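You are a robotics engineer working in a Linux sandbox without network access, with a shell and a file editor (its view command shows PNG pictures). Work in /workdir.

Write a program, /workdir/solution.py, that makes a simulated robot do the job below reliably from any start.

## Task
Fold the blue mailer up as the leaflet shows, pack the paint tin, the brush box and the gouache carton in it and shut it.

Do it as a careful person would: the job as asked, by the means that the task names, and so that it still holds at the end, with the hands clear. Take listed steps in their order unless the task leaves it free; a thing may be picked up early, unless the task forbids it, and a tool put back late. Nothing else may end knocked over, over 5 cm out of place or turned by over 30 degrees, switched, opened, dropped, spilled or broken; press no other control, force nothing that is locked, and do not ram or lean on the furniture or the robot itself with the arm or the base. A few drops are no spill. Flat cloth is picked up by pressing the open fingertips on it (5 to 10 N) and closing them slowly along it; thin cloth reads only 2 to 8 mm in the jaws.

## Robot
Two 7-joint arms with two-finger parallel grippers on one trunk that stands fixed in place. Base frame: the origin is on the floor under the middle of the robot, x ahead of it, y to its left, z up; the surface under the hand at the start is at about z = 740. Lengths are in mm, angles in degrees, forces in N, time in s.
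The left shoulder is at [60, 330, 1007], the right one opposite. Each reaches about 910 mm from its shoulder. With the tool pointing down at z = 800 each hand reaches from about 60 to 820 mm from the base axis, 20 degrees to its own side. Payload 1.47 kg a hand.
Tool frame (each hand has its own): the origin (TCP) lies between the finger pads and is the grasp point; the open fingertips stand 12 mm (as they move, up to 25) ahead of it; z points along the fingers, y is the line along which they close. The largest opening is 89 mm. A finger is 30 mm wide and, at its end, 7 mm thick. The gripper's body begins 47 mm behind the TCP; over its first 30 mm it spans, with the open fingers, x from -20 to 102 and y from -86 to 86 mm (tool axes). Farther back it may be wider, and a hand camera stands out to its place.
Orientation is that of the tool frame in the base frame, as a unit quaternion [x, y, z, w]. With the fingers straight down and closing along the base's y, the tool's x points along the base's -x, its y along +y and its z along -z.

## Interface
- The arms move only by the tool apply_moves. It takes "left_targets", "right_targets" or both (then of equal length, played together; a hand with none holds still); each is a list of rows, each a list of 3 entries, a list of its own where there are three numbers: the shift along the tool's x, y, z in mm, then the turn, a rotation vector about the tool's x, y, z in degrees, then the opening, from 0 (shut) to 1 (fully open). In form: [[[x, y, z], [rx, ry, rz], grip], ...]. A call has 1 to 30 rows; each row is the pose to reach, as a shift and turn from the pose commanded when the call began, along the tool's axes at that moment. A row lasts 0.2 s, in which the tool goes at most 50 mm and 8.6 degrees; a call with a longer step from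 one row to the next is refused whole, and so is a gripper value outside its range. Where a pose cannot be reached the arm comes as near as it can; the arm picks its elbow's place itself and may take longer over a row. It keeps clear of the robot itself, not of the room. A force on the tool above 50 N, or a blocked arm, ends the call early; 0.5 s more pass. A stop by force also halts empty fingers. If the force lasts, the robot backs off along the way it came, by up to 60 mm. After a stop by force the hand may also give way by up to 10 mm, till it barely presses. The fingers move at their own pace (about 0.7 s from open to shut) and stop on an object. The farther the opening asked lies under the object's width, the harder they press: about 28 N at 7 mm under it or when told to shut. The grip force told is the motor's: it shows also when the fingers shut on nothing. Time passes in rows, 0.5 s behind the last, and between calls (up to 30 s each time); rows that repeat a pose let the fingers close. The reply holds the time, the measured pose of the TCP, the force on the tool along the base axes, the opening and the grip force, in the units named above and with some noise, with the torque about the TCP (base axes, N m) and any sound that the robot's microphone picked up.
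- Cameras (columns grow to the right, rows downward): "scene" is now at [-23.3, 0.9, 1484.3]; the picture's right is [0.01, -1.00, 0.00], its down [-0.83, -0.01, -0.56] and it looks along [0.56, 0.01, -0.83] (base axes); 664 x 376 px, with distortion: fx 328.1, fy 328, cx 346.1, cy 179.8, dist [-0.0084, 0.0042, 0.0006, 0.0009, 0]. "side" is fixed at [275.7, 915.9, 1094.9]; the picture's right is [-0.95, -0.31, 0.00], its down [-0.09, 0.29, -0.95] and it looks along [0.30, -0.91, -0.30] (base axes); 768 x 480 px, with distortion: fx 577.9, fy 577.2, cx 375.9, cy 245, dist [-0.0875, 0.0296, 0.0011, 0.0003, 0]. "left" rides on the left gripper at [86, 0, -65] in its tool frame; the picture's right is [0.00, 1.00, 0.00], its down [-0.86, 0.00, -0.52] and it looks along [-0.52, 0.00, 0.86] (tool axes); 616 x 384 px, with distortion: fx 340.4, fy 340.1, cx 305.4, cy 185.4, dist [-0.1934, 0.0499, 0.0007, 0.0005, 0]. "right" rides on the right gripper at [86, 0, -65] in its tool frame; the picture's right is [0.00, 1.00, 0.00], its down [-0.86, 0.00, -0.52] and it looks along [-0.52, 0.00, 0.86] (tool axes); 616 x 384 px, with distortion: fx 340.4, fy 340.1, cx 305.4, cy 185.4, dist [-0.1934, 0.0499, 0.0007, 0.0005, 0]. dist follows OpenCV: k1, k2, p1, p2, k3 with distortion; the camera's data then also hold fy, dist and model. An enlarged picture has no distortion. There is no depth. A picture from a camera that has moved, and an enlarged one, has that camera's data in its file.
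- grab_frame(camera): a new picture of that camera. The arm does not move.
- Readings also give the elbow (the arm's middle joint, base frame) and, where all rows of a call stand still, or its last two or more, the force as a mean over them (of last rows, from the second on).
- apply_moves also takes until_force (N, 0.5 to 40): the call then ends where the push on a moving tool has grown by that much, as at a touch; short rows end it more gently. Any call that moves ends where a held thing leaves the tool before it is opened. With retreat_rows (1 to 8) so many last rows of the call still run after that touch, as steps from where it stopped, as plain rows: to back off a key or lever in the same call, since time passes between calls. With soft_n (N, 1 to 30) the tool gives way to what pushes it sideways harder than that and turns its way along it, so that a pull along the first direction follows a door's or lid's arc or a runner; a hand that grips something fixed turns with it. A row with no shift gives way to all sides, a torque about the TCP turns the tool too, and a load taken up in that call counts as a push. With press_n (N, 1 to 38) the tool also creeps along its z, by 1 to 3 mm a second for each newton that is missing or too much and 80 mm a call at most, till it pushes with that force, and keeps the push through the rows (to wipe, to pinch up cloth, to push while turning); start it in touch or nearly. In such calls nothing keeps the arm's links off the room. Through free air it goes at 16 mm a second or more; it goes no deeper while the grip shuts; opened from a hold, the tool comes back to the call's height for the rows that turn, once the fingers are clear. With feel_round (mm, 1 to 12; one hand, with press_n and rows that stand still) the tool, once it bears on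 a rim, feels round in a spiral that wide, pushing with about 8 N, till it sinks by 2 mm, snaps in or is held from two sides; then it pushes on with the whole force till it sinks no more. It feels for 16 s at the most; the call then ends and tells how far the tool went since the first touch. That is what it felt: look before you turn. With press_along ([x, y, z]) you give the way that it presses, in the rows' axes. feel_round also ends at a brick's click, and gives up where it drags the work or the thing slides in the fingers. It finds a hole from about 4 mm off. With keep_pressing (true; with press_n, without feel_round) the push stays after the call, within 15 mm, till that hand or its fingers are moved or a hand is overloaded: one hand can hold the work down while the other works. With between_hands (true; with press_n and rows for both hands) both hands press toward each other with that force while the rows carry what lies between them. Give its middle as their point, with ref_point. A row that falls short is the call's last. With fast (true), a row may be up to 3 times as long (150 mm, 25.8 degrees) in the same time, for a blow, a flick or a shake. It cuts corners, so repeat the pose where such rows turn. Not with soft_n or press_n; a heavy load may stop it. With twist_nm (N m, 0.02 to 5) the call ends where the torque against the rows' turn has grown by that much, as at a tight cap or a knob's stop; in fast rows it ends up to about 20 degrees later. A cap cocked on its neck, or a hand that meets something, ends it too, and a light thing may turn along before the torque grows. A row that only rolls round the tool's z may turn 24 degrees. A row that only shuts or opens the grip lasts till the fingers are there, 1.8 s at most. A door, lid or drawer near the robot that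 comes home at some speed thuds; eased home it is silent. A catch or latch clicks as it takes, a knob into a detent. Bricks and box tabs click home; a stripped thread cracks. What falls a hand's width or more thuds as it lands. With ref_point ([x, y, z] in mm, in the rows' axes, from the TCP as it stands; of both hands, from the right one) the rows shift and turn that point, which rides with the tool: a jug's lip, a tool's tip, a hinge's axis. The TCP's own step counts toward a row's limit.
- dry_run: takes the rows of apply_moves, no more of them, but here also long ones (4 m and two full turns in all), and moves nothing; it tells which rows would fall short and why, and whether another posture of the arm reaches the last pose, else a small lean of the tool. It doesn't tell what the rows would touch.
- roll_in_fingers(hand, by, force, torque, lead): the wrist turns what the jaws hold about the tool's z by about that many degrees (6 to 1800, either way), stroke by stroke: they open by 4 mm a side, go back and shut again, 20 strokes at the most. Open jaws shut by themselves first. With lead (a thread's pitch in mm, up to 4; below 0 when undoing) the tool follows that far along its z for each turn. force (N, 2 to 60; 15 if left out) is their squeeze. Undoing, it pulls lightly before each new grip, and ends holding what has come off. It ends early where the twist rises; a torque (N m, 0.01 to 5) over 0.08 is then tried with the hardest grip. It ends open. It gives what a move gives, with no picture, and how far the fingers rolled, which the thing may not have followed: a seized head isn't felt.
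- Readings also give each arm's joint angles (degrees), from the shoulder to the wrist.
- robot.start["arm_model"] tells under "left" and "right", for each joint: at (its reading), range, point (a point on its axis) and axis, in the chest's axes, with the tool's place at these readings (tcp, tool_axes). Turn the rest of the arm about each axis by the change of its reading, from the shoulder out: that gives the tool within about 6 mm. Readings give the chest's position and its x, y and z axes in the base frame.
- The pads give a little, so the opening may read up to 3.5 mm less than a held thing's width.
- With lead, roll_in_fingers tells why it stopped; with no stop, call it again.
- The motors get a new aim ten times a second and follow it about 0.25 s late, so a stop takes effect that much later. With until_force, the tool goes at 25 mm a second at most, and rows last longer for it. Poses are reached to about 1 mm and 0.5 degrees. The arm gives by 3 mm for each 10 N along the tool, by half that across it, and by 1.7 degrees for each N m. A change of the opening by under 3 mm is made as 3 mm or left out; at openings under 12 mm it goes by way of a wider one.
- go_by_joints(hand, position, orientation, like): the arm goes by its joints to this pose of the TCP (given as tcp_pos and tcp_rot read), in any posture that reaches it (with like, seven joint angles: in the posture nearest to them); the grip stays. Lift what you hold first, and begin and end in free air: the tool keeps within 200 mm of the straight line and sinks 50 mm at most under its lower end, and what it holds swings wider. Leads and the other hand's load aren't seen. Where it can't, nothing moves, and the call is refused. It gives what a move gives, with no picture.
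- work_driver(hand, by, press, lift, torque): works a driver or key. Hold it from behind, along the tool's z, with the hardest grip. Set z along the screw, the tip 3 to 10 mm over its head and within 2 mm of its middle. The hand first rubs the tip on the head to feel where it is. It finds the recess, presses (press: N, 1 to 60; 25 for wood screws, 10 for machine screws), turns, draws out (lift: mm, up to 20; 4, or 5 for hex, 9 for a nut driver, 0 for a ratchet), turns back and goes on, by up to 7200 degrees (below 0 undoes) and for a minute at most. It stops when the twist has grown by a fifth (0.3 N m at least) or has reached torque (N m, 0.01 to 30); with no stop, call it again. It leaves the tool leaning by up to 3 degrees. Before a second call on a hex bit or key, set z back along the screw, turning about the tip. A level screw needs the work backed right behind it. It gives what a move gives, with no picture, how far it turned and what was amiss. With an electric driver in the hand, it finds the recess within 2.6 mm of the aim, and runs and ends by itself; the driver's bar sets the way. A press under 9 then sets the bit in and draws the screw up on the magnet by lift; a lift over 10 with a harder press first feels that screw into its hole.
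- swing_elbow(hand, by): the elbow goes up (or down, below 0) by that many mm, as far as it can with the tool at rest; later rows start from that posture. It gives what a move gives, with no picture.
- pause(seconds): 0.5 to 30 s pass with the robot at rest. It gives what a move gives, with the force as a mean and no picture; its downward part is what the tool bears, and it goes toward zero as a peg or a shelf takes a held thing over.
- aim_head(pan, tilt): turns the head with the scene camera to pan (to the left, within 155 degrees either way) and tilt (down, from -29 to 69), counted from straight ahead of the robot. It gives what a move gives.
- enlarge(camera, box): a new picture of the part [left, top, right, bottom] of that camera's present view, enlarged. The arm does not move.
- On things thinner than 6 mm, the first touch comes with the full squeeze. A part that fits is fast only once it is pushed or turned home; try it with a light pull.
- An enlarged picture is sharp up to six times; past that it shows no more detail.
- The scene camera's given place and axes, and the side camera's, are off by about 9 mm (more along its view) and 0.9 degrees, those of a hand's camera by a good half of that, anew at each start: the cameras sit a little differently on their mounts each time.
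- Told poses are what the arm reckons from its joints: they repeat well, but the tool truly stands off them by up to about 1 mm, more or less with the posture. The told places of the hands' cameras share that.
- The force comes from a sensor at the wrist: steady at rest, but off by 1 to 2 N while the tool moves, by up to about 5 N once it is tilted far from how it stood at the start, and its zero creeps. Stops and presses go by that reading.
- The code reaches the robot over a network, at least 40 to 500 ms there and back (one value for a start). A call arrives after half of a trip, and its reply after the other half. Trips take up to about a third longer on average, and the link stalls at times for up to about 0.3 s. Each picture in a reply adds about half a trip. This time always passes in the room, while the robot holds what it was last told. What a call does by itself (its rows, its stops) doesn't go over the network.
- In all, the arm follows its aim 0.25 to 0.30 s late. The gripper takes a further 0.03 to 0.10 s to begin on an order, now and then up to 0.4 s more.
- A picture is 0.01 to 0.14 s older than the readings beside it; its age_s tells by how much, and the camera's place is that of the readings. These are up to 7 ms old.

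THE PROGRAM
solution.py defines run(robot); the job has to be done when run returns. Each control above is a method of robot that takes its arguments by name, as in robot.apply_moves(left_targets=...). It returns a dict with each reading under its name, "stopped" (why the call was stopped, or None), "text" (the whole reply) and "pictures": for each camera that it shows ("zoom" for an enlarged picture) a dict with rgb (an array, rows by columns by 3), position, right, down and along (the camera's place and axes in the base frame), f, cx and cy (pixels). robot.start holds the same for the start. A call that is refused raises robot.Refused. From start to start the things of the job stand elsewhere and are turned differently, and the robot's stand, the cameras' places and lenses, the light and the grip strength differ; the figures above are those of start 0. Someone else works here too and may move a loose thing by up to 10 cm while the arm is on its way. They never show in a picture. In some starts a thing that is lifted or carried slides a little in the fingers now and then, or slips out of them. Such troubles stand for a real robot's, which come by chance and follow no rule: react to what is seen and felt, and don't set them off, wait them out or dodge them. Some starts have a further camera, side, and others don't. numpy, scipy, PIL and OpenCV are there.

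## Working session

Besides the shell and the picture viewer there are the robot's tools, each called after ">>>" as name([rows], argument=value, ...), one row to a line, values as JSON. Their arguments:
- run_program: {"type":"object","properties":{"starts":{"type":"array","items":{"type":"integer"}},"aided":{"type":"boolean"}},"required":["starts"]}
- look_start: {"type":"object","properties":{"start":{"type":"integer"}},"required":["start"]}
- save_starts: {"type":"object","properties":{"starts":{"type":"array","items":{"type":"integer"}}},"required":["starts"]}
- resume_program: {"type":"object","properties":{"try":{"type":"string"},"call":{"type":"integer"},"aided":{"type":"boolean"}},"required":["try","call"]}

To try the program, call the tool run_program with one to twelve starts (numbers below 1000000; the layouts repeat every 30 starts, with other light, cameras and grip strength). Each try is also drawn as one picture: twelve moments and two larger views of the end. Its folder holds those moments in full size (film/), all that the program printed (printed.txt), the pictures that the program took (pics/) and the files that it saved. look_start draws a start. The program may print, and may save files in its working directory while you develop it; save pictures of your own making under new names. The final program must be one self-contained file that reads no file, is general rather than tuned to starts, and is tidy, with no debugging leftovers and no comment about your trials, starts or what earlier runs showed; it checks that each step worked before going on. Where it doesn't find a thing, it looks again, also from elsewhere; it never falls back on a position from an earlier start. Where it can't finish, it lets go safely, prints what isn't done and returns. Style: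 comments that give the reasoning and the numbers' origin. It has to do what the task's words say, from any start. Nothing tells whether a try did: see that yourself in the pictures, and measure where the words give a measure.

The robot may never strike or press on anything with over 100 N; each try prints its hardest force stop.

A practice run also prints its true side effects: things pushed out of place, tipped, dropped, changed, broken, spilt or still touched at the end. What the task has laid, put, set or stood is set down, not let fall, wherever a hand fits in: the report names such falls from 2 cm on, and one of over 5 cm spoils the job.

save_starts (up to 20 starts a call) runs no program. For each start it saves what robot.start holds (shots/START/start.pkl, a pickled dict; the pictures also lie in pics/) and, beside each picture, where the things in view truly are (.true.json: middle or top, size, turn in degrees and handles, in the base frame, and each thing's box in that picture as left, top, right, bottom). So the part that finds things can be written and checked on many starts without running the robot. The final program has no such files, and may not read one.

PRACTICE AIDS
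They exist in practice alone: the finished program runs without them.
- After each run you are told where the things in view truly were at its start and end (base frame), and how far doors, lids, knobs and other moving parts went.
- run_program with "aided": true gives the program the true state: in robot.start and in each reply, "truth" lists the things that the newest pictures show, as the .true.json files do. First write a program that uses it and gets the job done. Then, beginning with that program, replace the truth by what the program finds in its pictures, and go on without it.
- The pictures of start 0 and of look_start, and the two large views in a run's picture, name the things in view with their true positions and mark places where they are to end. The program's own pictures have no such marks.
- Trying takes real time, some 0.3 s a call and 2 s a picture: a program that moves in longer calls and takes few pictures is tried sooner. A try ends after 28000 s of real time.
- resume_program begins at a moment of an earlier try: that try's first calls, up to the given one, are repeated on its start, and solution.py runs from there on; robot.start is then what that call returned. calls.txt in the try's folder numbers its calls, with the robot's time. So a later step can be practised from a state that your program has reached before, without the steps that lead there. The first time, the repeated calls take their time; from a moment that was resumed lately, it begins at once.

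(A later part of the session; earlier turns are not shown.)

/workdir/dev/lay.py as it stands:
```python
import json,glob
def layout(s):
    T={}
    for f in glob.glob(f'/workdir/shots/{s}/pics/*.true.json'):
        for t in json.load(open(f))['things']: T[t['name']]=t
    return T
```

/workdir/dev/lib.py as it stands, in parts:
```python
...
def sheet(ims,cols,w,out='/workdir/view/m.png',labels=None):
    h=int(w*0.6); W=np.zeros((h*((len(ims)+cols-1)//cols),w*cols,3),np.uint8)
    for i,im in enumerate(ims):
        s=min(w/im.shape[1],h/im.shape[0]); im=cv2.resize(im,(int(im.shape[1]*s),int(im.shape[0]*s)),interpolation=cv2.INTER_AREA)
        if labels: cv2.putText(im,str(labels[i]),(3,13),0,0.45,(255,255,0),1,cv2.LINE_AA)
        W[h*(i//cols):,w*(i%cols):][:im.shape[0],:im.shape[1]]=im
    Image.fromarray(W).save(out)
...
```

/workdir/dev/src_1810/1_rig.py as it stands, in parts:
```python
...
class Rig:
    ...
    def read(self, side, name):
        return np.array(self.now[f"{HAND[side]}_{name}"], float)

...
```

View /workdir/runs/112_start168/film.png

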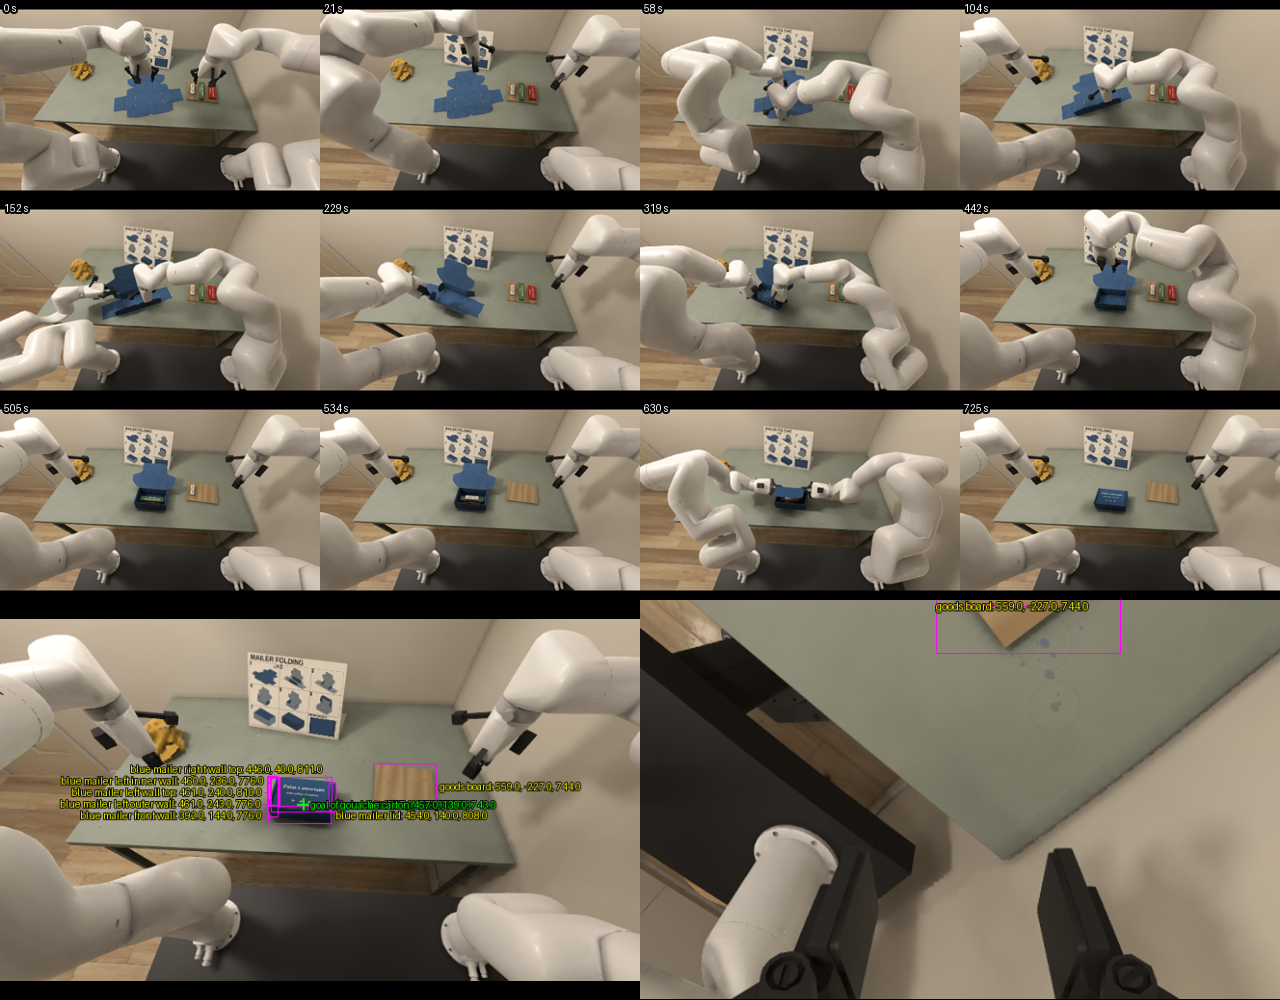

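```bash
cd /workdir; export OMP_NUM_THREADS=1; python3 - <<'P'
exec(open('dev/lib.py').read())
ims=[];L=[]
for f in sorted(glob.glob('runs/112_start*')):
    p=sorted(glob.glob(f+'/pics/*_zoom.png'))[-1]; ims.append(np.array(Image.open(p).convert('RGB'))); L.append(f[-3:])
for s in (150,153):
    for f in sorted(glob.glob(f'runs/112_start{s}/pics/*_right.png'))[-4:-2]:
        ims.append(np.array(Image.open(f).convert('RGB'))); L.append(f'{s} {f[-13:]}')
sheet(ims,4,400,labels=L)
P
```

```text
(no output)
```

View /workdir/view/m.png

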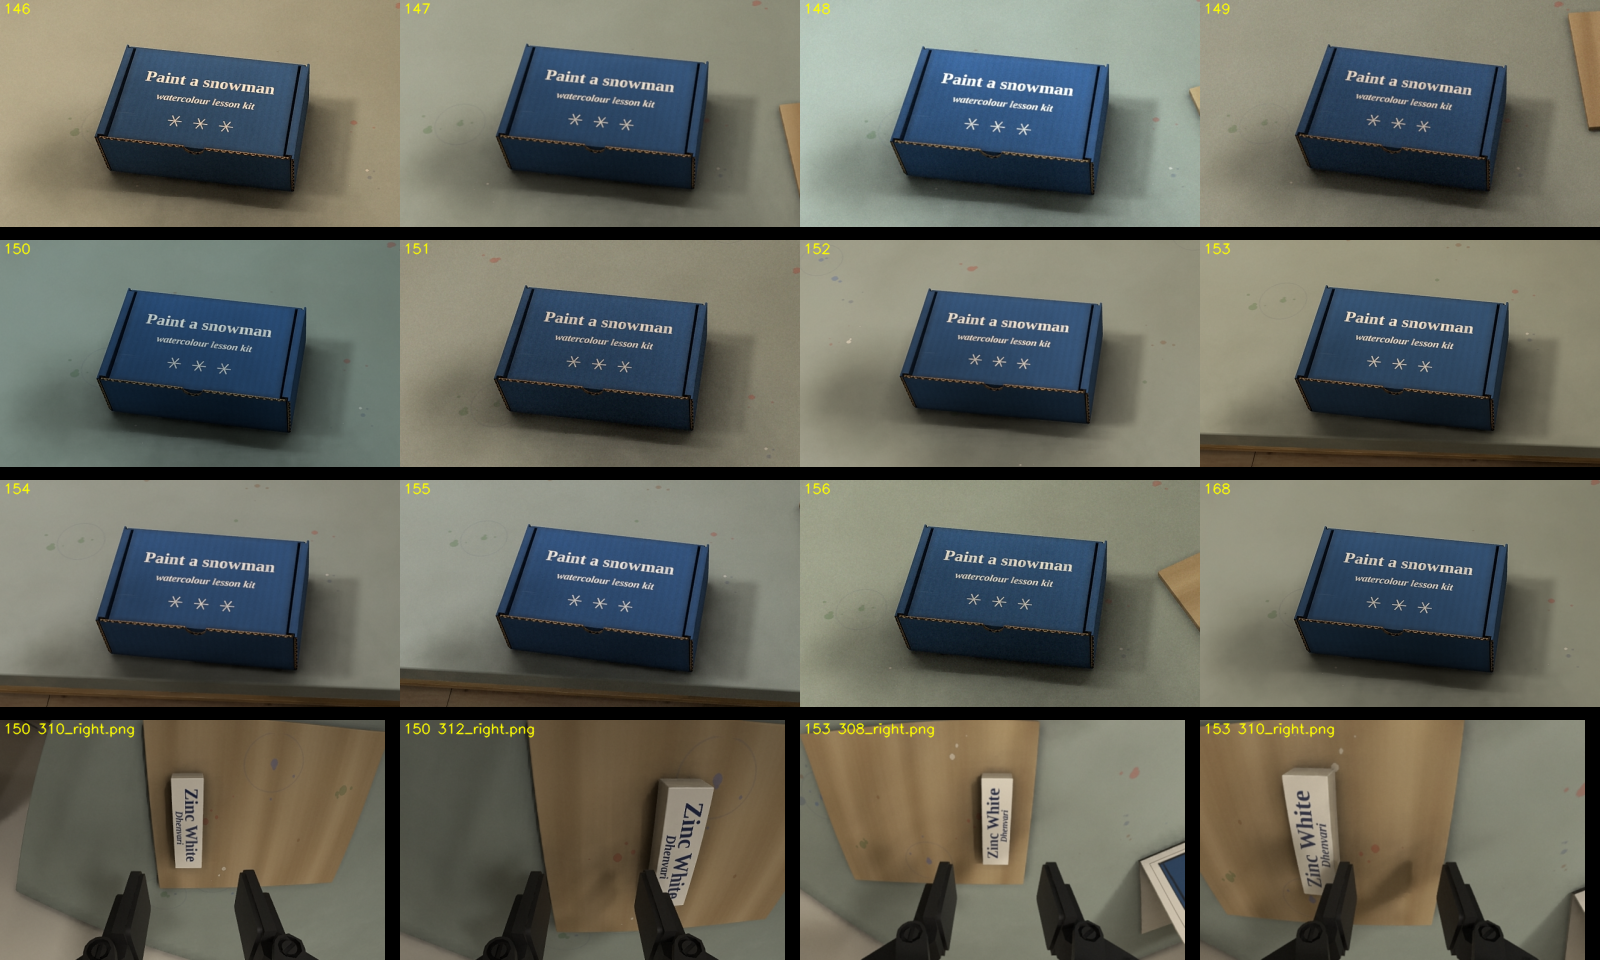

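>>> run_program(starts=[157,158,159,160,161,162,163,164,165,166,167,169])

```text
start 157: the program ran to its end; ended at 725 s after 360 calls; force stops 0; side effects: none; picture: runs/113_start157/film.png
truly, at the start (base frame, mm): blue mailer middle [516.0, 285.0, 741.0], turned -71.0 degrees; paint tin middle [470.0, -146.0, 757.0], turned 8.0 degrees; blue mailer inside top [519.0, 287.0, 743.0], turned -71.0 degrees; brush box middle [481.0, -223.0, 757.0], turned 8.0 degrees; gouache carton middle [491.0, -289.0, 757.0], turned 8.0 degrees; goods board middle [480.0, -215.0, 744.0], turned 8.0 degrees; blue mailer right front ear middle [469.0, 134.0, 741.0], turned to -0.0 degrees (shut 90.0, open 0.0); blue mailer front wall middle [425.0, 254.0, 741.0], turned to 0.0 degrees (shut 90.0, open 0.0); blue mailer right outer wall middle [561.0, 155.0, 741.0], turned to 0.0 degrees (shut 90.0, open 0.0); blue mailer right wall top middle [574.0, 119.0, 741.0], turned to 0.0 degrees (shut 90.0, open 0.0); blue mailer right inner wall middle [586.0, 84.0, 741.0], turned to 0.0 degrees (shut 90.0, open 0.0); blue mailer left front ear middle [384.0, 374.0, 741.0], turned to -0.0 degrees (shut 90.0, open 0.0); blue mailer right back ear middle [647.0, 196.0, 741.0], turned to 0.0 degrees (shut 90.0, open 0.0); blue mailer back wall middle [606.0, 317.0, 741.0], turned to -0.0 degrees (shut 90.0, open 0.0); blue mailer left outer wall middle [470.0, 416.0, 741.0], turned to 0.0 degrees (shut 90.0, open 0.0); blue mailer left wall top middle [457.0, 451.0, 741.0], turned to 0.0 degrees (shut 90.0, open 0.0)
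truly, at the end (base frame, mm): blue mailer middle [450.0, 137.0, 741.0], turned -96.0 degrees; paint tin middle [450.0, 136.0, 751.0], turned 84.0 degrees; blue mailer inside top [454.0, 137.0, 743.0], turned -96.0 degrees; brush box middle [451.0, 139.0, 767.0], turned 83.0 degrees; gouache carton middle [451.0, 137.0, 783.0], turned 84.0 degrees; goods board middle [480.0, -215.0, 744.0], turned 8.0 degrees; blue mailer left wall top middle [461.0, 237.0, 810.0], turned to 92.3 degrees (shut 90.0, open 0.0); blue mailer left front ear middle [427.0, 240.0, 775.0], turned to 89.5 degrees (shut 90.0, open 0.0); blue mailer left outer wall middle [462.0, 240.0, 776.0], turned to 89.6 degrees (shut 90.0, open 0.0); blue mailer left lid wing middle [461.0, 229.0, 782.0], turned to 89.2 degrees (shut 90.0, open 0.0); blue mailer left inner wall middle [461.0, 233.0, 776.0], turned to 87.1 degrees (shut 90.0, open 0.0); blue mailer left back ear middle [494.0, 233.0, 774.0], turned to 89.6 degrees (shut 90.0, open 0.0); blue mailer lid middle [451.0, 137.0, 808.0], turned to 91.1 degrees (shut 90.0, open 0.0); blue mailer right wall top middle [439.0, 38.0, 811.0], turned to 88.7 degrees (shut 90.0, open 0.0); blue mailer front wall middle [389.0, 144.0, 776.0], turned to 89.3 degrees (shut 90.0, open 0.0); blue mailer tuck flap middle [392.0, 144.0, 775.0], turned to 88.5 degrees (shut 90.0, open 0.0)
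truly, parts that move: blue mailer right front ear turns from 90 (shut) to 0 (open) degrees: -0 at the start, -0.2 to 135.2 on the way, 89.5 at the end; blue mailer front wall turns from 90 (shut) to 0 (open) degrees: 0 at the start, 0 to 106.7 on the way, 89.3 at the end; blue mailer right outer wall turns from 90 (shut) to 0 (open) degrees: 0 at the start, 0 to 90.3 on the way, 89.6 at the end; blue mailer right wall top turns from 90 (shut) to 0 (open) degrees: 0 at the start, 0 to 89.5 on the way, 88.7 at the end; blue mailer right inner wall turns from 90 (shut) to 0 (open) degrees: 0 at the start, 0 to 110.9 on the way, 90.7 at the end; blue mailer left front ear turns from 90 (shut) to 0 (open) degrees: -0 at the start, -0 to 136.7 on the way, 89.5 at the end; blue mailer right back ear turns from 90 (shut) to 0 (open) degrees: 0 at the start, -21.6 to 143.2 on the way, 89.5 at the end; blue mailer back wall turns from 90 (shut) to 0 (open) degrees: -0 at the start, -0 to 91.1 on the way, 91.1 at the end
The mailer is folded, packed and shut.

start 158: the program ran to its end; ended at 775 s after 357 calls; force stops 0; side effects: none; picture: runs/113_start158/film.png
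truly, at the start (base frame, mm): blue mailer middle [535.0, 232.0, 741.0], turned -113.0 degrees; paint tin middle [696.0, -209.0, 757.0], turned -39.0 degrees; blue mailer inside top [539.0, 231.0, 743.0], turned -113.0 degrees; brush box middle [647.0, -270.0, 757.0], turned -39.0 degrees; gouache carton middle [605.0, -322.0, 757.0], turned -39.0 degrees; blue mailer right front ear middle [399.0, 151.0, 741.0], turned to -0.0 degrees (shut 90.0, open 0.0); blue mailer right outer wall middle [482.0, 105.0, 741.0], turned to 0.0 degrees (shut 90.0, open 0.0); blue mailer right wall top middle [468.0, 70.0, 741.0], turned to 0.0 degrees (shut 90.0, open 0.0); blue mailer right inner wall middle [453.0, 36.0, 741.0], turned to 0.0 degrees (shut 90.0, open 0.0); blue mailer front wall middle [447.0, 269.0, 741.0], turned to 0.0 degrees (shut 90.0, open 0.0); blue mailer right back ear middle [574.0, 78.0, 741.0], turned to 0.0 degrees (shut 90.0, open 0.0); blue mailer back wall middle [624.0, 195.0, 741.0], turned to -0.0 degrees (shut 90.0, open 0.0); goods board middle [652.0, -264.0, 744.0], turned -39.0 degrees; blue mailer left front ear middle [497.0, 386.0, 741.0], turned to -0.0 degrees (shut 90.0, open 0.0); blue mailer right lid wing middle [666.0, 50.0, 741.0], turned to 0.0 degrees (shut 90.0, open 0.0); blue mailer left outer wall middle [588.0, 360.0, 741.0], turned to 0.0 degrees (shut 90.0, open 0.0)
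truly, at the end (base frame, mm): blue mailer middle [452.0, 141.0, 741.0], turned -95.0 degrees; paint tin middle [452.0, 141.0, 751.0], turned -95.0 degrees; blue mailer inside top [456.0, 140.0, 743.0], turned -95.0 degrees; brush box middle [452.0, 144.0, 767.0], turned -95.0 degrees; gouache carton middle [452.0, 143.0, 783.0], turned -95.0 degrees; blue mailer left wall top middle [460.0, 241.0, 810.0], turned to 91.7 degrees (shut 90.0, open 0.0); blue mailer left front ear middle [426.0, 243.0, 775.0], turned to 89.5 degrees (shut 90.0, open 0.0); blue mailer left outer wall middle [461.0, 244.0, 776.0], turned to 89.6 degrees (shut 90.0, open 0.0); blue mailer left lid wing middle [461.0, 233.0, 782.0], turned to 89.2 degrees (shut 90.0, open 0.0); blue mailer left inner wall middle [460.0, 237.0, 776.0], turned to 87.7 degrees (shut 90.0, open 0.0); blue mailer left back ear middle [494.0, 238.0, 774.0], turned to 89.6 degrees (shut 90.0, open 0.0); goods board middle [652.0, -264.0, 744.0], turned -39.0 degrees; blue mailer lid middle [453.0, 141.0, 808.0], turned to 91.1 degrees (shut 90.0, open 0.0); blue mailer right wall top middle [444.0, 41.0, 811.0], turned to 87.8 degrees (shut 90.0, open 0.0); blue mailer front wall middle [391.0, 146.0, 776.0], turned to 89.3 degrees (shut 90.0, open 0.0); blue mailer tuck flap middle [394.0, 146.0, 775.0], turned to 88.5 degrees (shut 90.0, open 0.0)
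truly, parts that move: blue mailer right front ear turns from 90 (shut) to 0 (open) degrees: -0 at the start, -0 to 138 on the way, 89.5 at the end; blue mailer right outer wall turns from 90 (shut) to 0 (open) degrees: 0 at the start, 0 to 90.3 on the way, 89.6 at the end; blue mailer right wall top turns from 90 (shut) to 0 (open) degrees: 0 at the start, 0 to 88.8 on the way, 87.8 at the end; blue mailer right inner wall turns from 90 (shut) to 0 (open) degrees: 0 at the start, 0 to 110.9 on the way, 91.6 at the end; blue mailer front wall turns from 90 (shut) to 0 (open) degrees: 0 at the start, 0 to 104.7 on the way, 89.3 at the end; blue mailer right back ear turns from 90 (shut) to 0 (open) degrees: 0 at the start, -29.9 to 141 on the way, 89.5 at the end; blue mailer back wall turns from 90 (shut) to 0 (open) degrees: -0 at the start, -0 to 91.1 on the way, 91.1 at the end; blue mailer left front ear turns from 90 (shut) to 0 (open) degrees: -0 at the start, -0.1 to 132.8 on the way, 89.5 at the end
The mailer is folded, packed and shut.

start 159: the program ran to its end; ended at 724 s after 361 calls; force stops 0; side effects: none; picture: runs/113_start159/film.png
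truly, at the start (base frame, mm): blue mailer middle [527.0, 219.0, 741.0], turned -64.0 degrees; paint tin middle [665.0, -163.0, 757.0], turned -29.0 degrees; blue mailer inside top [530.0, 221.0, 743.0], turned -64.0 degrees; brush box middle [627.0, -231.0, 757.0], turned -29.0 degrees; gouache carton middle [594.0, -289.0, 757.0], turned -29.0 degrees; blue mailer front wall middle [441.0, 176.0, 741.0], turned to 0.0 degrees (shut 90.0, open 0.0); blue mailer left front ear middle [385.0, 291.0, 741.0], turned to -0.0 degrees (shut 90.0, open 0.0); blue mailer left outer wall middle [465.0, 343.0, 741.0], turned to 0.0 degrees (shut 90.0, open 0.0); blue mailer right front ear middle [499.0, 63.0, 741.0], turned to -0.0 degrees (shut 90.0, open 0.0); blue mailer left wall top middle [449.0, 376.0, 741.0], turned to 0.0 degrees (shut 90.0, open 0.0); goods board middle [631.0, -224.0, 744.0], turned -29.0 degrees; blue mailer right outer wall middle [588.0, 95.0, 741.0], turned to 0.0 degrees (shut 90.0, open 0.0); blue mailer left inner wall middle [432.0, 410.0, 741.0], turned to 0.0 degrees (shut 90.0, open 0.0); blue mailer back wall middle [613.0, 262.0, 741.0], turned to -0.0 degrees (shut 90.0, open 0.0); blue mailer left back ear middle [555.0, 375.0, 741.0], turned to 0.0 degrees (shut 90.0, open 0.0); blue mailer right inner wall middle [621.0, 28.0, 741.0], turned to 0.0 degrees (shut 90.0, open 0.0)
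truly, at the end (base frame, mm): blue mailer middle [453.0, 142.0, 741.0], turned -95.0 degrees; paint tin middle [451.0, 141.0, 751.0], turned -95.0 degrees; blue mailer inside top [457.0, 142.0, 743.0], turned -95.0 degrees; brush box middle [451.0, 142.0, 767.0], turned -95.0 degrees; gouache carton middle [450.0, 141.0, 783.0], turned -95.0 degrees; blue mailer left wall top middle [461.0, 242.0, 810.0], turned to 92.1 degrees (shut 90.0, open 0.0); blue mailer left front ear middle [427.0, 244.0, 775.0], turned to 89.5 degrees (shut 90.0, open 0.0); blue mailer left outer wall middle [461.0, 245.0, 776.0], turned to 89.6 degrees (shut 90.0, open 0.0); blue mailer left lid wing middle [461.0, 234.0, 782.0], turned to 89.2 degrees (shut 90.0, open 0.0); blue mailer left inner wall middle [460.0, 238.0, 776.0], turned to 87.3 degrees (shut 90.0, open 0.0); blue mailer left back ear middle [494.0, 239.0, 774.0], turned to 89.6 degrees (shut 90.0, open 0.0); goods board middle [631.0, -224.0, 744.0], turned -29.0 degrees; blue mailer lid middle [453.0, 142.0, 808.0], turned to 91.1 degrees (shut 90.0, open 0.0); blue mailer front wall middle [391.0, 147.0, 776.0], turned to 89.3 degrees (shut 90.0, open 0.0); blue mailer right wall top middle [444.0, 42.0, 811.0], turned to 89.5 degrees (shut 90.0, open 0.0); blue mailer tuck flap middle [394.0, 147.0, 775.0], turned to 88.5 degrees (shut 90.0, open 0.0)
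truly, parts that move: blue mailer front wall turns from 90 (shut) to 0 (open) degrees: 0 at the start, 0 to 103.4 on the way, 89.3 at the end; blue mailer left front ear turns from 90 (shut) to 0 (open) degrees: -0 at the start, -0 to 139.5 on the way, 89.5 at the end; blue mailer left outer wall turns from 90 (shut) to 0 (open) degrees: 0 at the start, 0 to 90 on the way, 89.6 at the end; blue mailer right front ear turns from 90 (shut) to 0 (open) degrees: -0 at the start, -0.1 to 136.9 on the way, 89.5 at the end; blue mailer left wall top turns from 90 (shut) to 0 (open) degrees: 0 at the start, 0 to 98.1 on the way, 92.1 at the end; blue mailer right outer wall turns from 90 (shut) to 0 (open) degrees: 0 at the start, 0 to 90.3 on the way, 89.6 at the end; blue mailer left inner wall turns from 90 (shut) to 0 (open) degrees: 0 at the start, 0 to 107.4 on the way, 87.3 at the end; blue mailer back wall turns from 90 (shut) to 0 (open) degrees: -0 at the start, -0 to 100.8 on the way, 91.1 at the end
The mailer is folded, packed and shut.

start 160: the program ran to its end; ended at 830 s after 371 calls; force stops 0; side effects: none; picture: runs/113_start160/film.png
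truly, at the start (base frame, mm): blue mailer middle [532.0, 274.0, 741.0], turned -62.0 degrees; paint tin middle [623.0, -217.0, 757.0], turned -132.0 degrees; blue mailer inside top [536.0, 276.0, 743.0], turned -62.0 degrees; brush box middle [565.0, -165.0, 757.0], turned -132.0 degrees; gouache carton middle [515.0, -120.0, 757.0], turned -132.0 degrees; goods board middle [571.0, -170.0, 744.0], turned -132.0 degrees; blue mailer front wall middle [448.0, 229.0, 741.0], turned to 0.0 degrees (shut 90.0, open 0.0); blue mailer left front ear middle [388.0, 342.0, 741.0], turned to -0.0 degrees (shut 90.0, open 0.0); blue mailer left outer wall middle [467.0, 396.0, 741.0], turned to 0.0 degrees (shut 90.0, open 0.0); blue mailer left wall top middle [449.0, 429.0, 741.0], turned to 0.0 degrees (shut 90.0, open 0.0); blue mailer right front ear middle [510.0, 117.0, 741.0], turned to -0.0 degrees (shut 90.0, open 0.0); blue mailer left inner wall middle [431.0, 462.0, 741.0], turned to 0.0 degrees (shut 90.0, open 0.0); blue mailer right outer wall middle [598.0, 153.0, 741.0], turned to 0.0 degrees (shut 90.0, open 0.0); blue mailer back wall middle [617.0, 320.0, 741.0], turned to -0.0 degrees (shut 90.0, open 0.0); blue mailer left back ear middle [555.0, 432.0, 741.0], turned to 0.0 degrees (shut 90.0, open 0.0); blue mailer right inner wall middle [634.0, 87.0, 741.0], turned to 0.0 degrees (shut 90.0, open 0.0)
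truly, at the end (base frame, mm): blue mailer middle [456.0, 140.0, 741.0], turned -95.0 degrees; paint tin middle [457.0, 139.0, 751.0], turned -96.0 degrees; blue mailer inside top [460.0, 140.0, 743.0], turned -95.0 degrees; brush box middle [458.0, 142.0, 767.0], turned -96.0 degrees; gouache carton middle [458.0, 141.0, 783.0], turned -96.0 degrees; blue mailer left wall top middle [466.0, 240.0, 811.0], turned to 90.2 degrees (shut 90.0, open 0.0); blue mailer left front ear middle [432.0, 243.0, 775.0], turned to 89.5 degrees (shut 90.0, open 0.0); blue mailer left outer wall middle [466.0, 243.0, 776.0], turned to 89.6 degrees (shut 90.0, open 0.0); blue mailer left lid wing middle [466.0, 231.0, 782.0], turned to 90.8 degrees (shut 90.0, open 0.0); blue mailer left inner wall middle [466.0, 236.0, 776.0], turned to 89.2 degrees (shut 90.0, open 0.0); goods board middle [571.0, -170.0, 744.0], turned -132.0 degrees; blue mailer left back ear middle [499.0, 237.0, 774.0], turned to 89.6 degrees (shut 90.0, open 0.0); blue mailer lid middle [457.0, 140.0, 808.0], turned to 91.1 degrees (shut 90.0, open 0.0); blue mailer front wall middle [395.0, 146.0, 776.0], turned to 89.3 degrees (shut 90.0, open 0.0); blue mailer right wall top middle [447.0, 40.0, 811.0], turned to 86.6 degrees (shut 90.0, open 0.0); blue mailer tuck flap middle [398.0, 146.0, 775.0], turned to 88.5 degrees (shut 90.0, open 0.0)
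truly, parts that move: blue mailer front wall turns from 90 (shut) to 0 (open) degrees: 0 at the start, 0 to 106.7 on the way, 89.3 at the end; blue mailer left front ear turns from 90 (shut) to 0 (open) degrees: -0 at the start, -0 to 135.6 on the way, 89.5 at the end; blue mailer left outer wall turns from 90 (shut) to 0 (open) degrees: 0 at the start, -0.1 to 90 on the way, 89.6 at the end; blue mailer left wall top turns from 90 (shut) to 0 (open) degrees: 0 at the start, 0 to 98.1 on the way, 90.2 at the end; blue mailer right front ear turns from 90 (shut) to 0 (open) degrees: -0 at the start, -0 to 138.9 on the way, 89.5 at the end; blue mailer left inner wall turns from 90 (shut) to 0 (open) degrees: 0 at the start, 0 to 108.7 on the way, 89.2 at the end; blue mailer right outer wall turns from 90 (shut) to 0 (open) degrees: 0 at the start, 0 to 90.4 on the way, 89.6 at the end; blue mailer back wall turns from 90 (shut) to 0 (open) degrees: -0 at the start, -0 to 91.1 on the way, 91.1 at the end
The mailer is folded, packed and shut.

start 161: the program ran to its end; ended at 798 s after 384 calls; force stops 0; side effects: none; picture: runs/113_start161/film.png
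truly, at the start (base frame, mm): blue mailer middle [474.0, 234.0, 741.0], turned -126.0 degrees; paint tin middle [574.0, -246.0, 757.0], turned -123.0 degrees; blue mailer inside top [477.0, 232.0, 743.0], turned -126.0 degrees; brush box middle [509.0, -203.0, 757.0], turned -123.0 degrees; gouache carton middle [453.0, -167.0, 757.0], turned -123.0 degrees; blue mailer right outer wall middle [394.0, 122.0, 741.0], turned to 0.0 degrees (shut 90.0, open 0.0); blue mailer right back ear middle [477.0, 76.0, 741.0], turned to 0.0 degrees (shut 90.0, open 0.0); blue mailer right wall top middle [372.0, 92.0, 741.0], turned to 0.0 degrees (shut 90.0, open 0.0); blue mailer back wall middle [552.0, 178.0, 741.0], turned to -0.0 degrees (shut 90.0, open 0.0); blue mailer right front ear middle [323.0, 186.0, 741.0], turned to -0.0 degrees (shut 90.0, open 0.0); blue mailer right inner wall middle [350.0, 61.0, 741.0], turned to 0.0 degrees (shut 90.0, open 0.0); blue mailer front wall middle [396.0, 290.0, 741.0], turned to 0.0 degrees (shut 90.0, open 0.0); blue mailer right lid wing middle [561.0, 27.0, 741.0], turned to 0.0 degrees (shut 90.0, open 0.0); blue mailer lid middle [629.0, 123.0, 741.0], turned to 0.0 degrees (shut 90.0, open 0.0); goods board middle [516.0, -207.0, 744.0], turned -123.0 degrees; blue mailer left outer wall middle [555.0, 347.0, 741.0], turned to 0.0 degrees (shut 90.0, open 0.0)
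truly, at the end (base frame, mm): blue mailer middle [457.0, 139.0, 741.0], turned -93.0 degrees; paint tin middle [454.0, 139.0, 751.0], turned -93.0 degrees; blue mailer inside top [461.0, 139.0, 743.0], turned -93.0 degrees; brush box middle [456.0, 142.0, 767.0], turned -94.0 degrees; gouache carton middle [455.0, 142.0, 783.0], turned -93.0 degrees; goods board middle [516.0, -207.0, 744.0], turned -123.0 degrees; blue mailer left wall top middle [462.0, 239.0, 810.0], turned to 92.4 degrees (shut 90.0, open 0.0); blue mailer left front ear middle [428.0, 241.0, 775.0], turned to 89.5 degrees (shut 90.0, open 0.0); blue mailer left outer wall middle [463.0, 243.0, 776.0], turned to 89.6 degrees (shut 90.0, open 0.0); blue mailer left lid wing middle [463.0, 231.0, 782.0], turned to 89.2 degrees (shut 90.0, open 0.0); blue mailer left inner wall middle [462.0, 236.0, 776.0], turned to 87.0 degrees (shut 90.0, open 0.0); blue mailer left back ear middle [496.0, 237.0, 774.0], turned to 89.6 degrees (shut 90.0, open 0.0); blue mailer lid middle [457.0, 139.0, 808.0], turned to 91.1 degrees (shut 90.0, open 0.0); blue mailer right wall top middle [451.0, 39.0, 811.0], turned to 87.8 degrees (shut 90.0, open 0.0); blue mailer front wall middle [395.0, 143.0, 776.0], turned to 89.3 degrees (shut 90.0, open 0.0); blue mailer tuck flap middle [398.0, 143.0, 775.0], turned to 88.5 degrees (shut 90.0, open 0.0)
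truly, parts that move: blue mailer right outer wall turns from 90 (shut) to 0 (open) degrees: 0 at the start, 0 to 90.4 on the way, 89.6 at the end; blue mailer right back ear turns from 90 (shut) to 0 (open) degrees: 0 at the start, -7.8 to 137 on the way, 89.6 at the end; blue mailer right wall top turns from 90 (shut) to 0 (open) degrees: 0 at the start, 0 to 89.1 on the way, 87.8 at the end; blue mailer back wall turns from 90 (shut) to 0 (open) degrees: -0 at the start, -0 to 97.5 on the way, 91.1 at the end; blue mailer right front ear turns from 90 (shut) to 0 (open) degrees: -0 at the start, -0.3 to 139.5 on the way, 89.5 at the end; blue mailer right inner wall turns from 90 (shut) to 0 (open) degrees: 0 at the start, 0 to 121.6 on the way, 91.6 at the end; blue mailer front wall turns from 90 (shut) to 0 (open) degrees: 0 at the start, 0 to 103.9 on the way, 89.3 at the end; blue mailer right lid wing turns from 90 (shut) to 0 (open) degrees: 0 at the start, 0 to 172 on the way, 89.2 at the end
The mailer is folded, packed and shut.

start 162: the program ran to its end; ended at 765 s after 361 calls; force stops 0; side effects: none; picture: runs/113_start162/film.png
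truly, at the start (base frame, mm): blue mailer middle [450.0, 284.0, 741.0], turned -117.0 degrees; paint tin middle [357.0, -205.0, 757.0], turned 102.0 degrees; blue mailer inside top [453.0, 282.0, 743.0], turned -117.0 degrees; brush box middle [433.0, -189.0, 757.0], turned 102.0 degrees; gouache carton middle [499.0, -175.0, 757.0], turned 102.0 degrees; goods board middle [425.0, -191.0, 744.0], turned 102.0 degrees; blue mailer right outer wall middle [388.0, 161.0, 741.0], turned to 0.0 degrees (shut 90.0, open 0.0); blue mailer right front ear middle [308.0, 212.0, 741.0], turned to -0.0 degrees (shut 90.0, open 0.0); blue mailer front wall middle [364.0, 327.0, 741.0], turned to 0.0 degrees (shut 90.0, open 0.0); blue mailer right wall top middle [371.0, 127.0, 741.0], turned to 0.0 degrees (shut 90.0, open 0.0); blue mailer right back ear middle [477.0, 128.0, 741.0], turned to 0.0 degrees (shut 90.0, open 0.0); blue mailer back wall middle [536.0, 241.0, 741.0], turned to -0.0 degrees (shut 90.0, open 0.0); blue mailer right inner wall middle [355.0, 94.0, 741.0], turned to 0.0 degrees (shut 90.0, open 0.0); blue mailer left outer wall middle [511.0, 408.0, 741.0], turned to 0.0 degrees (shut 90.0, open 0.0); blue mailer left front ear middle [422.0, 441.0, 741.0], turned to -0.0 degrees (shut 90.0, open 0.0); blue mailer right lid wing middle [568.0, 93.0, 741.0], turned to 0.0 degrees (shut 90.0, open 0.0)
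truly, at the end (base frame, mm): blue mailer middle [451.0, 137.0, 741.0], turned -94.0 degrees; paint tin middle [449.0, 137.0, 751.0], turned 86.0 degrees; blue mailer inside top [455.0, 137.0, 743.0], turned -94.0 degrees; brush box middle [450.0, 139.0, 767.0], turned 86.0 degrees; gouache carton middle [450.0, 139.0, 783.0], turned 86.0 degrees; goods board middle [425.0, -191.0, 744.0], turned 102.0 degrees; blue mailer left wall top middle [457.0, 237.0, 810.0], turned to 93.1 degrees (shut 90.0, open 0.0); blue mailer left front ear middle [423.0, 240.0, 775.0], turned to 89.5 degrees (shut 90.0, open 0.0); blue mailer left outer wall middle [458.0, 241.0, 776.0], turned to 89.6 degrees (shut 90.0, open 0.0); blue mailer left lid wing middle [458.0, 230.0, 782.0], turned to 89.2 degrees (shut 90.0, open 0.0); blue mailer left inner wall middle [457.0, 234.0, 776.0], turned to 86.3 degrees (shut 90.0, open 0.0); blue mailer left back ear middle [490.0, 235.0, 774.0], turned to 89.6 degrees (shut 90.0, open 0.0); blue mailer lid middle [451.0, 137.0, 808.0], turned to 91.1 degrees (shut 90.0, open 0.0); blue mailer right wall top middle [444.0, 37.0, 811.0], turned to 89.0 degrees (shut 90.0, open 0.0); blue mailer front wall middle [389.0, 142.0, 776.0], turned to 89.3 degrees (shut 90.0, open 0.0); blue mailer tuck flap middle [392.0, 141.0, 775.0], turned to 88.5 degrees (shut 90.0, open 0.0)
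truly, parts that move: blue mailer right outer wall turns from 90 (shut) to 0 (open) degrees: 0 at the start, 0 to 90.3 on the way, 89.6 at the end; blue mailer right front ear turns from 90 (shut) to 0 (open) degrees: -0 at the start, -0 to 138.1 on the way, 89.5 at the end; blue mailer front wall turns from 90 (shut) to 0 (open) degrees: 0 at the start, 0 to 105.8 on the way, 89.3 at the end; blue mailer right wall top turns from 90 (shut) to 0 (open) degrees: 0 at the start, 0 to 89.8 on the way, 89 at the end; blue mailer right back ear turns from 90 (shut) to 0 (open) degrees: 0 at the start, -29.5 to 140.9 on the way, 89.5 at the end; blue mailer back wall turns from 90 (shut) to 0 (open) degrees: -0 at the start, -0 to 91.1 on the way, 91.1 at the end; blue mailer right inner wall turns from 90 (shut) to 0 (open) degrees: 0 at the start, 0 to 110.9 on the way, 90.4 at the end; blue mailer left outer wall turns from 90 (shut) to 0 (open) degrees: 0 at the start, 0 to 90.1 on the way, 89.6 at the end
The mailer is folded, packed and shut.

start 163: the program ran to its end; ended at 718 s after 360 calls; force stops 0; side effects: none; picture: runs/113_start163/film.png
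truly, at the start (base frame, mm): blue mailer middle [522.0, 204.0, 741.0], turned -29.0 degrees; paint tin middle [592.0, -230.0, 757.0], turned 147.0 degrees; blue mailer inside top [524.0, 208.0, 743.0], turned -29.0 degrees; brush box middle [635.0, -165.0, 757.0], turned 147.0 degrees; gouache carton middle [672.0, -109.0, 757.0], turned 147.0 degrees; goods board middle [631.0, -171.0, 744.0], turned 147.0 degrees; blue mailer back wall middle [568.0, 289.0, 741.0], turned to -0.0 degrees (shut 90.0, open 0.0); blue mailer right outer wall middle [643.0, 138.0, 741.0], turned to 0.0 degrees (shut 90.0, open 0.0); blue mailer right back ear middle [679.0, 227.0, 741.0], turned to 0.0 degrees (shut 90.0, open 0.0); blue mailer front wall middle [476.0, 120.0, 741.0], turned to 0.0 degrees (shut 90.0, open 0.0); blue mailer right wall top middle [676.0, 120.0, 741.0], turned to 0.0 degrees (shut 90.0, open 0.0); blue mailer right front ear middle [588.0, 60.0, 741.0], turned to -0.0 degrees (shut 90.0, open 0.0); blue mailer lid middle [613.0, 372.0, 741.0], turned to 0.0 degrees (shut 90.0, open 0.0); blue mailer left outer wall middle [401.0, 271.0, 741.0], turned to -0.0 degrees (shut 90.0, open 0.0); blue mailer left back ear middle [455.0, 349.0, 741.0], turned to 0.0 degrees (shut 90.0, open 0.0); blue mailer right lid wing middle [717.0, 316.0, 741.0], turned to 0.0 degrees (shut 90.0, open 0.0)
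truly, at the end (base frame, mm): blue mailer middle [456.0, 136.0, 741.0], turned -94.0 degrees; paint tin middle [455.0, 136.0, 751.0], turned 87.0 degrees; blue mailer inside top [460.0, 136.0, 743.0], turned -94.0 degrees; brush box middle [456.0, 139.0, 767.0], turned 86.0 degrees; gouache carton middle [456.0, 138.0, 783.0], turned 86.0 degrees; blue mailer left wall top middle [462.0, 236.0, 810.0], turned to 92.3 degrees (shut 90.0, open 0.0); blue mailer left front ear middle [428.0, 238.0, 775.0], turned to 89.5 degrees (shut 90.0, open 0.0); blue mailer left outer wall middle [463.0, 239.0, 776.0], turned to 89.6 degrees (shut 90.0, open 0.0); blue mailer left lid wing middle [463.0, 228.0, 782.0], turned to 89.2 degrees (shut 90.0, open 0.0); blue mailer left inner wall middle [462.0, 232.0, 776.0], turned to 87.1 degrees (shut 90.0, open 0.0); blue mailer left back ear middle [495.0, 234.0, 774.0], turned to 89.6 degrees (shut 90.0, open 0.0); goods board middle [631.0, -171.0, 744.0], turned 147.0 degrees; blue mailer right wall top middle [449.0, 36.0, 811.0], turned to 86.8 degrees (shut 90.0, open 0.0); blue mailer lid middle [456.0, 136.0, 808.0], turned to 91.1 degrees (shut 90.0, open 0.0); blue mailer front wall middle [394.0, 140.0, 776.0], turned to 89.3 degrees (shut 90.0, open 0.0); blue mailer tuck flap middle [397.0, 140.0, 775.0], turned to 88.5 degrees (shut 90.0, open 0.0)
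truly, parts that move: blue mailer back wall turns from 90 (shut) to 0 (open) degrees: -0 at the start, -0.1 to 91.7 on the way, 91.1 at the end; blue mailer right outer wall turns from 90 (shut) to 0 (open) degrees: 0 at the start, 0 to 90.3 on the way, 89.6 at the end; blue mailer right back ear turns from 90 (shut) to 0 (open) degrees: 0 at the start, -25.1 to 140.9 on the way, 89.5 at the end; blue mailer front wall turns from 90 (shut) to 0 (open) degrees: 0 at the start, 0 to 104.5 on the way, 89.3 at the end; blue mailer right wall top turns from 90 (shut) to 0 (open) degrees: 0 at the start, 0 to 87.8 on the way, 86.8 at the end; blue mailer right front ear turns from 90 (shut) to 0 (open) degrees: -0 at the start, -0.1 to 139 on the way, 89.5 at the end; blue mailer lid turns from 90 (shut) to 0 (open) degrees: 0 at the start, -93.2 to 91.1 on the way, 91.1 at the end; blue mailer left outer wall turns from 90 (shut) to 0 (open) degrees: -0 at the start, -0 to 89.9 on the way, 89.6 at the end
The mailer is folded, packed and shut.

start 164: the program ran to its end; ended at 743 s after 375 calls; force stops 0; side effects: none; picture: runs/113_start164/film.png
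truly, at the start (base frame, mm): blue mailer middle [429.0, 302.0, 741.0], turned -121.0 degrees; paint tin middle [449.0, -116.0, 757.0], turned -79.0 degrees; blue mailer inside top [433.0, 300.0, 743.0], turned -121.0 degrees; brush box middle [373.0, -131.0, 757.0], turned -79.0 degrees; gouache carton middle [307.0, -144.0, 757.0], turned -79.0 degrees; goods board middle [381.0, -130.0, 744.0], turned -79.0 degrees; blue mailer right lid wing middle [532.0, 102.0, 741.0], turned to 0.0 degrees (shut 90.0, open 0.0); blue mailer right outer wall middle [358.0, 184.0, 741.0], turned to 0.0 degrees (shut 90.0, open 0.0); blue mailer right back ear middle [444.0, 144.0, 741.0], turned to 0.0 degrees (shut 90.0, open 0.0); blue mailer right front ear middle [282.0, 242.0, 741.0], turned to -0.0 degrees (shut 90.0, open 0.0); blue mailer front wall middle [348.0, 351.0, 741.0], turned to 0.0 degrees (shut 90.0, open 0.0); blue mailer right inner wall middle [319.0, 119.0, 741.0], turned to 0.0 degrees (shut 90.0, open 0.0); blue mailer right wall top middle [338.0, 151.0, 741.0], turned to 0.0 degrees (shut 90.0, open 0.0); blue mailer back wall middle [512.0, 252.0, 741.0], turned to -0.0 degrees (shut 90.0, open 0.0); blue mailer left outer wall middle [501.0, 420.0, 741.0], turned to 0.0 degrees (shut 90.0, open 0.0); blue mailer lid middle [592.0, 203.0, 741.0], turned to 0.0 degrees (shut 90.0, open 0.0)
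truly, at the end (base frame, mm): blue mailer middle [453.0, 139.0, 741.0], turned -94.0 degrees; paint tin middle [454.0, 138.0, 751.0], turned -94.0 degrees; blue mailer inside top [457.0, 139.0, 743.0], turned -94.0 degrees; brush box middle [455.0, 142.0, 767.0], turned -94.0 degrees; gouache carton middle [455.0, 139.0, 783.0], turned -94.0 degrees; blue mailer left wall top middle [461.0, 239.0, 810.0], turned to 91.1 degrees (shut 90.0, open 0.0); goods board middle [381.0, -130.0, 744.0], turned -79.0 degrees; blue mailer left front ear middle [427.0, 241.0, 775.0], turned to 89.5 degrees (shut 90.0, open 0.0); blue mailer left outer wall middle [461.0, 242.0, 776.0], turned to 89.6 degrees (shut 90.0, open 0.0); blue mailer left lid wing middle [461.0, 231.0, 782.0], turned to 89.2 degrees (shut 90.0, open 0.0); blue mailer left inner wall middle [461.0, 235.0, 776.0], turned to 88.3 degrees (shut 90.0, open 0.0); blue mailer left back ear middle [494.0, 236.0, 774.0], turned to 89.6 degrees (shut 90.0, open 0.0); blue mailer lid middle [454.0, 139.0, 808.0], turned to 91.1 degrees (shut 90.0, open 0.0); blue mailer right wall top middle [446.0, 39.0, 811.0], turned to 87.5 degrees (shut 90.0, open 0.0); blue mailer front wall middle [392.0, 144.0, 776.0], turned to 89.3 degrees (shut 90.0, open 0.0); blue mailer tuck flap middle [395.0, 143.0, 775.0], turned to 88.5 degrees (shut 90.0, open 0.0)
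truly, parts that move: blue mailer right lid wing turns from 90 (shut) to 0 (open) degrees: 0 at the start, 0 to 172 on the way, 89.2 at the end; blue mailer right outer wall turns from 90 (shut) to 0 (open) degrees: 0 at the start, 0 to 90.3 on the way, 89.6 at the end; blue mailer right back ear turns from 90 (shut) to 0 (open) degrees: 0 at the start, -18.6 to 139.8 on the way, 89.5 at the end; blue mailer right front ear turns from 90 (shut) to 0 (open) degrees: -0 at the start, -0.3 to 138.4 on the way, 89.5 at the end; blue mailer front wall turns from 90 (shut) to 0 (open) degrees: 0 at the start, 0 to 105 on the way, 89.3 at the end; blue mailer right inner wall turns from 90 (shut) to 0 (open) degrees: 0 at the start, 0 to 115.8 on the way, 91.9 at the end; blue mailer right wall top turns from 90 (shut) to 0 (open) degrees: 0 at the start, 0 to 90.2 on the way, 87.5 at the end; blue mailer back wall turns from 90 (shut) to 0 (open) degrees: -0 at the start, -0 to 96.8 on the way, 91.1 at the end
The mailer is folded, packed and shut.

start 165: the program ran to its end; ended at 735 s after 365 calls; force stops 0; side effects: none; picture: runs/113_start165/film.png
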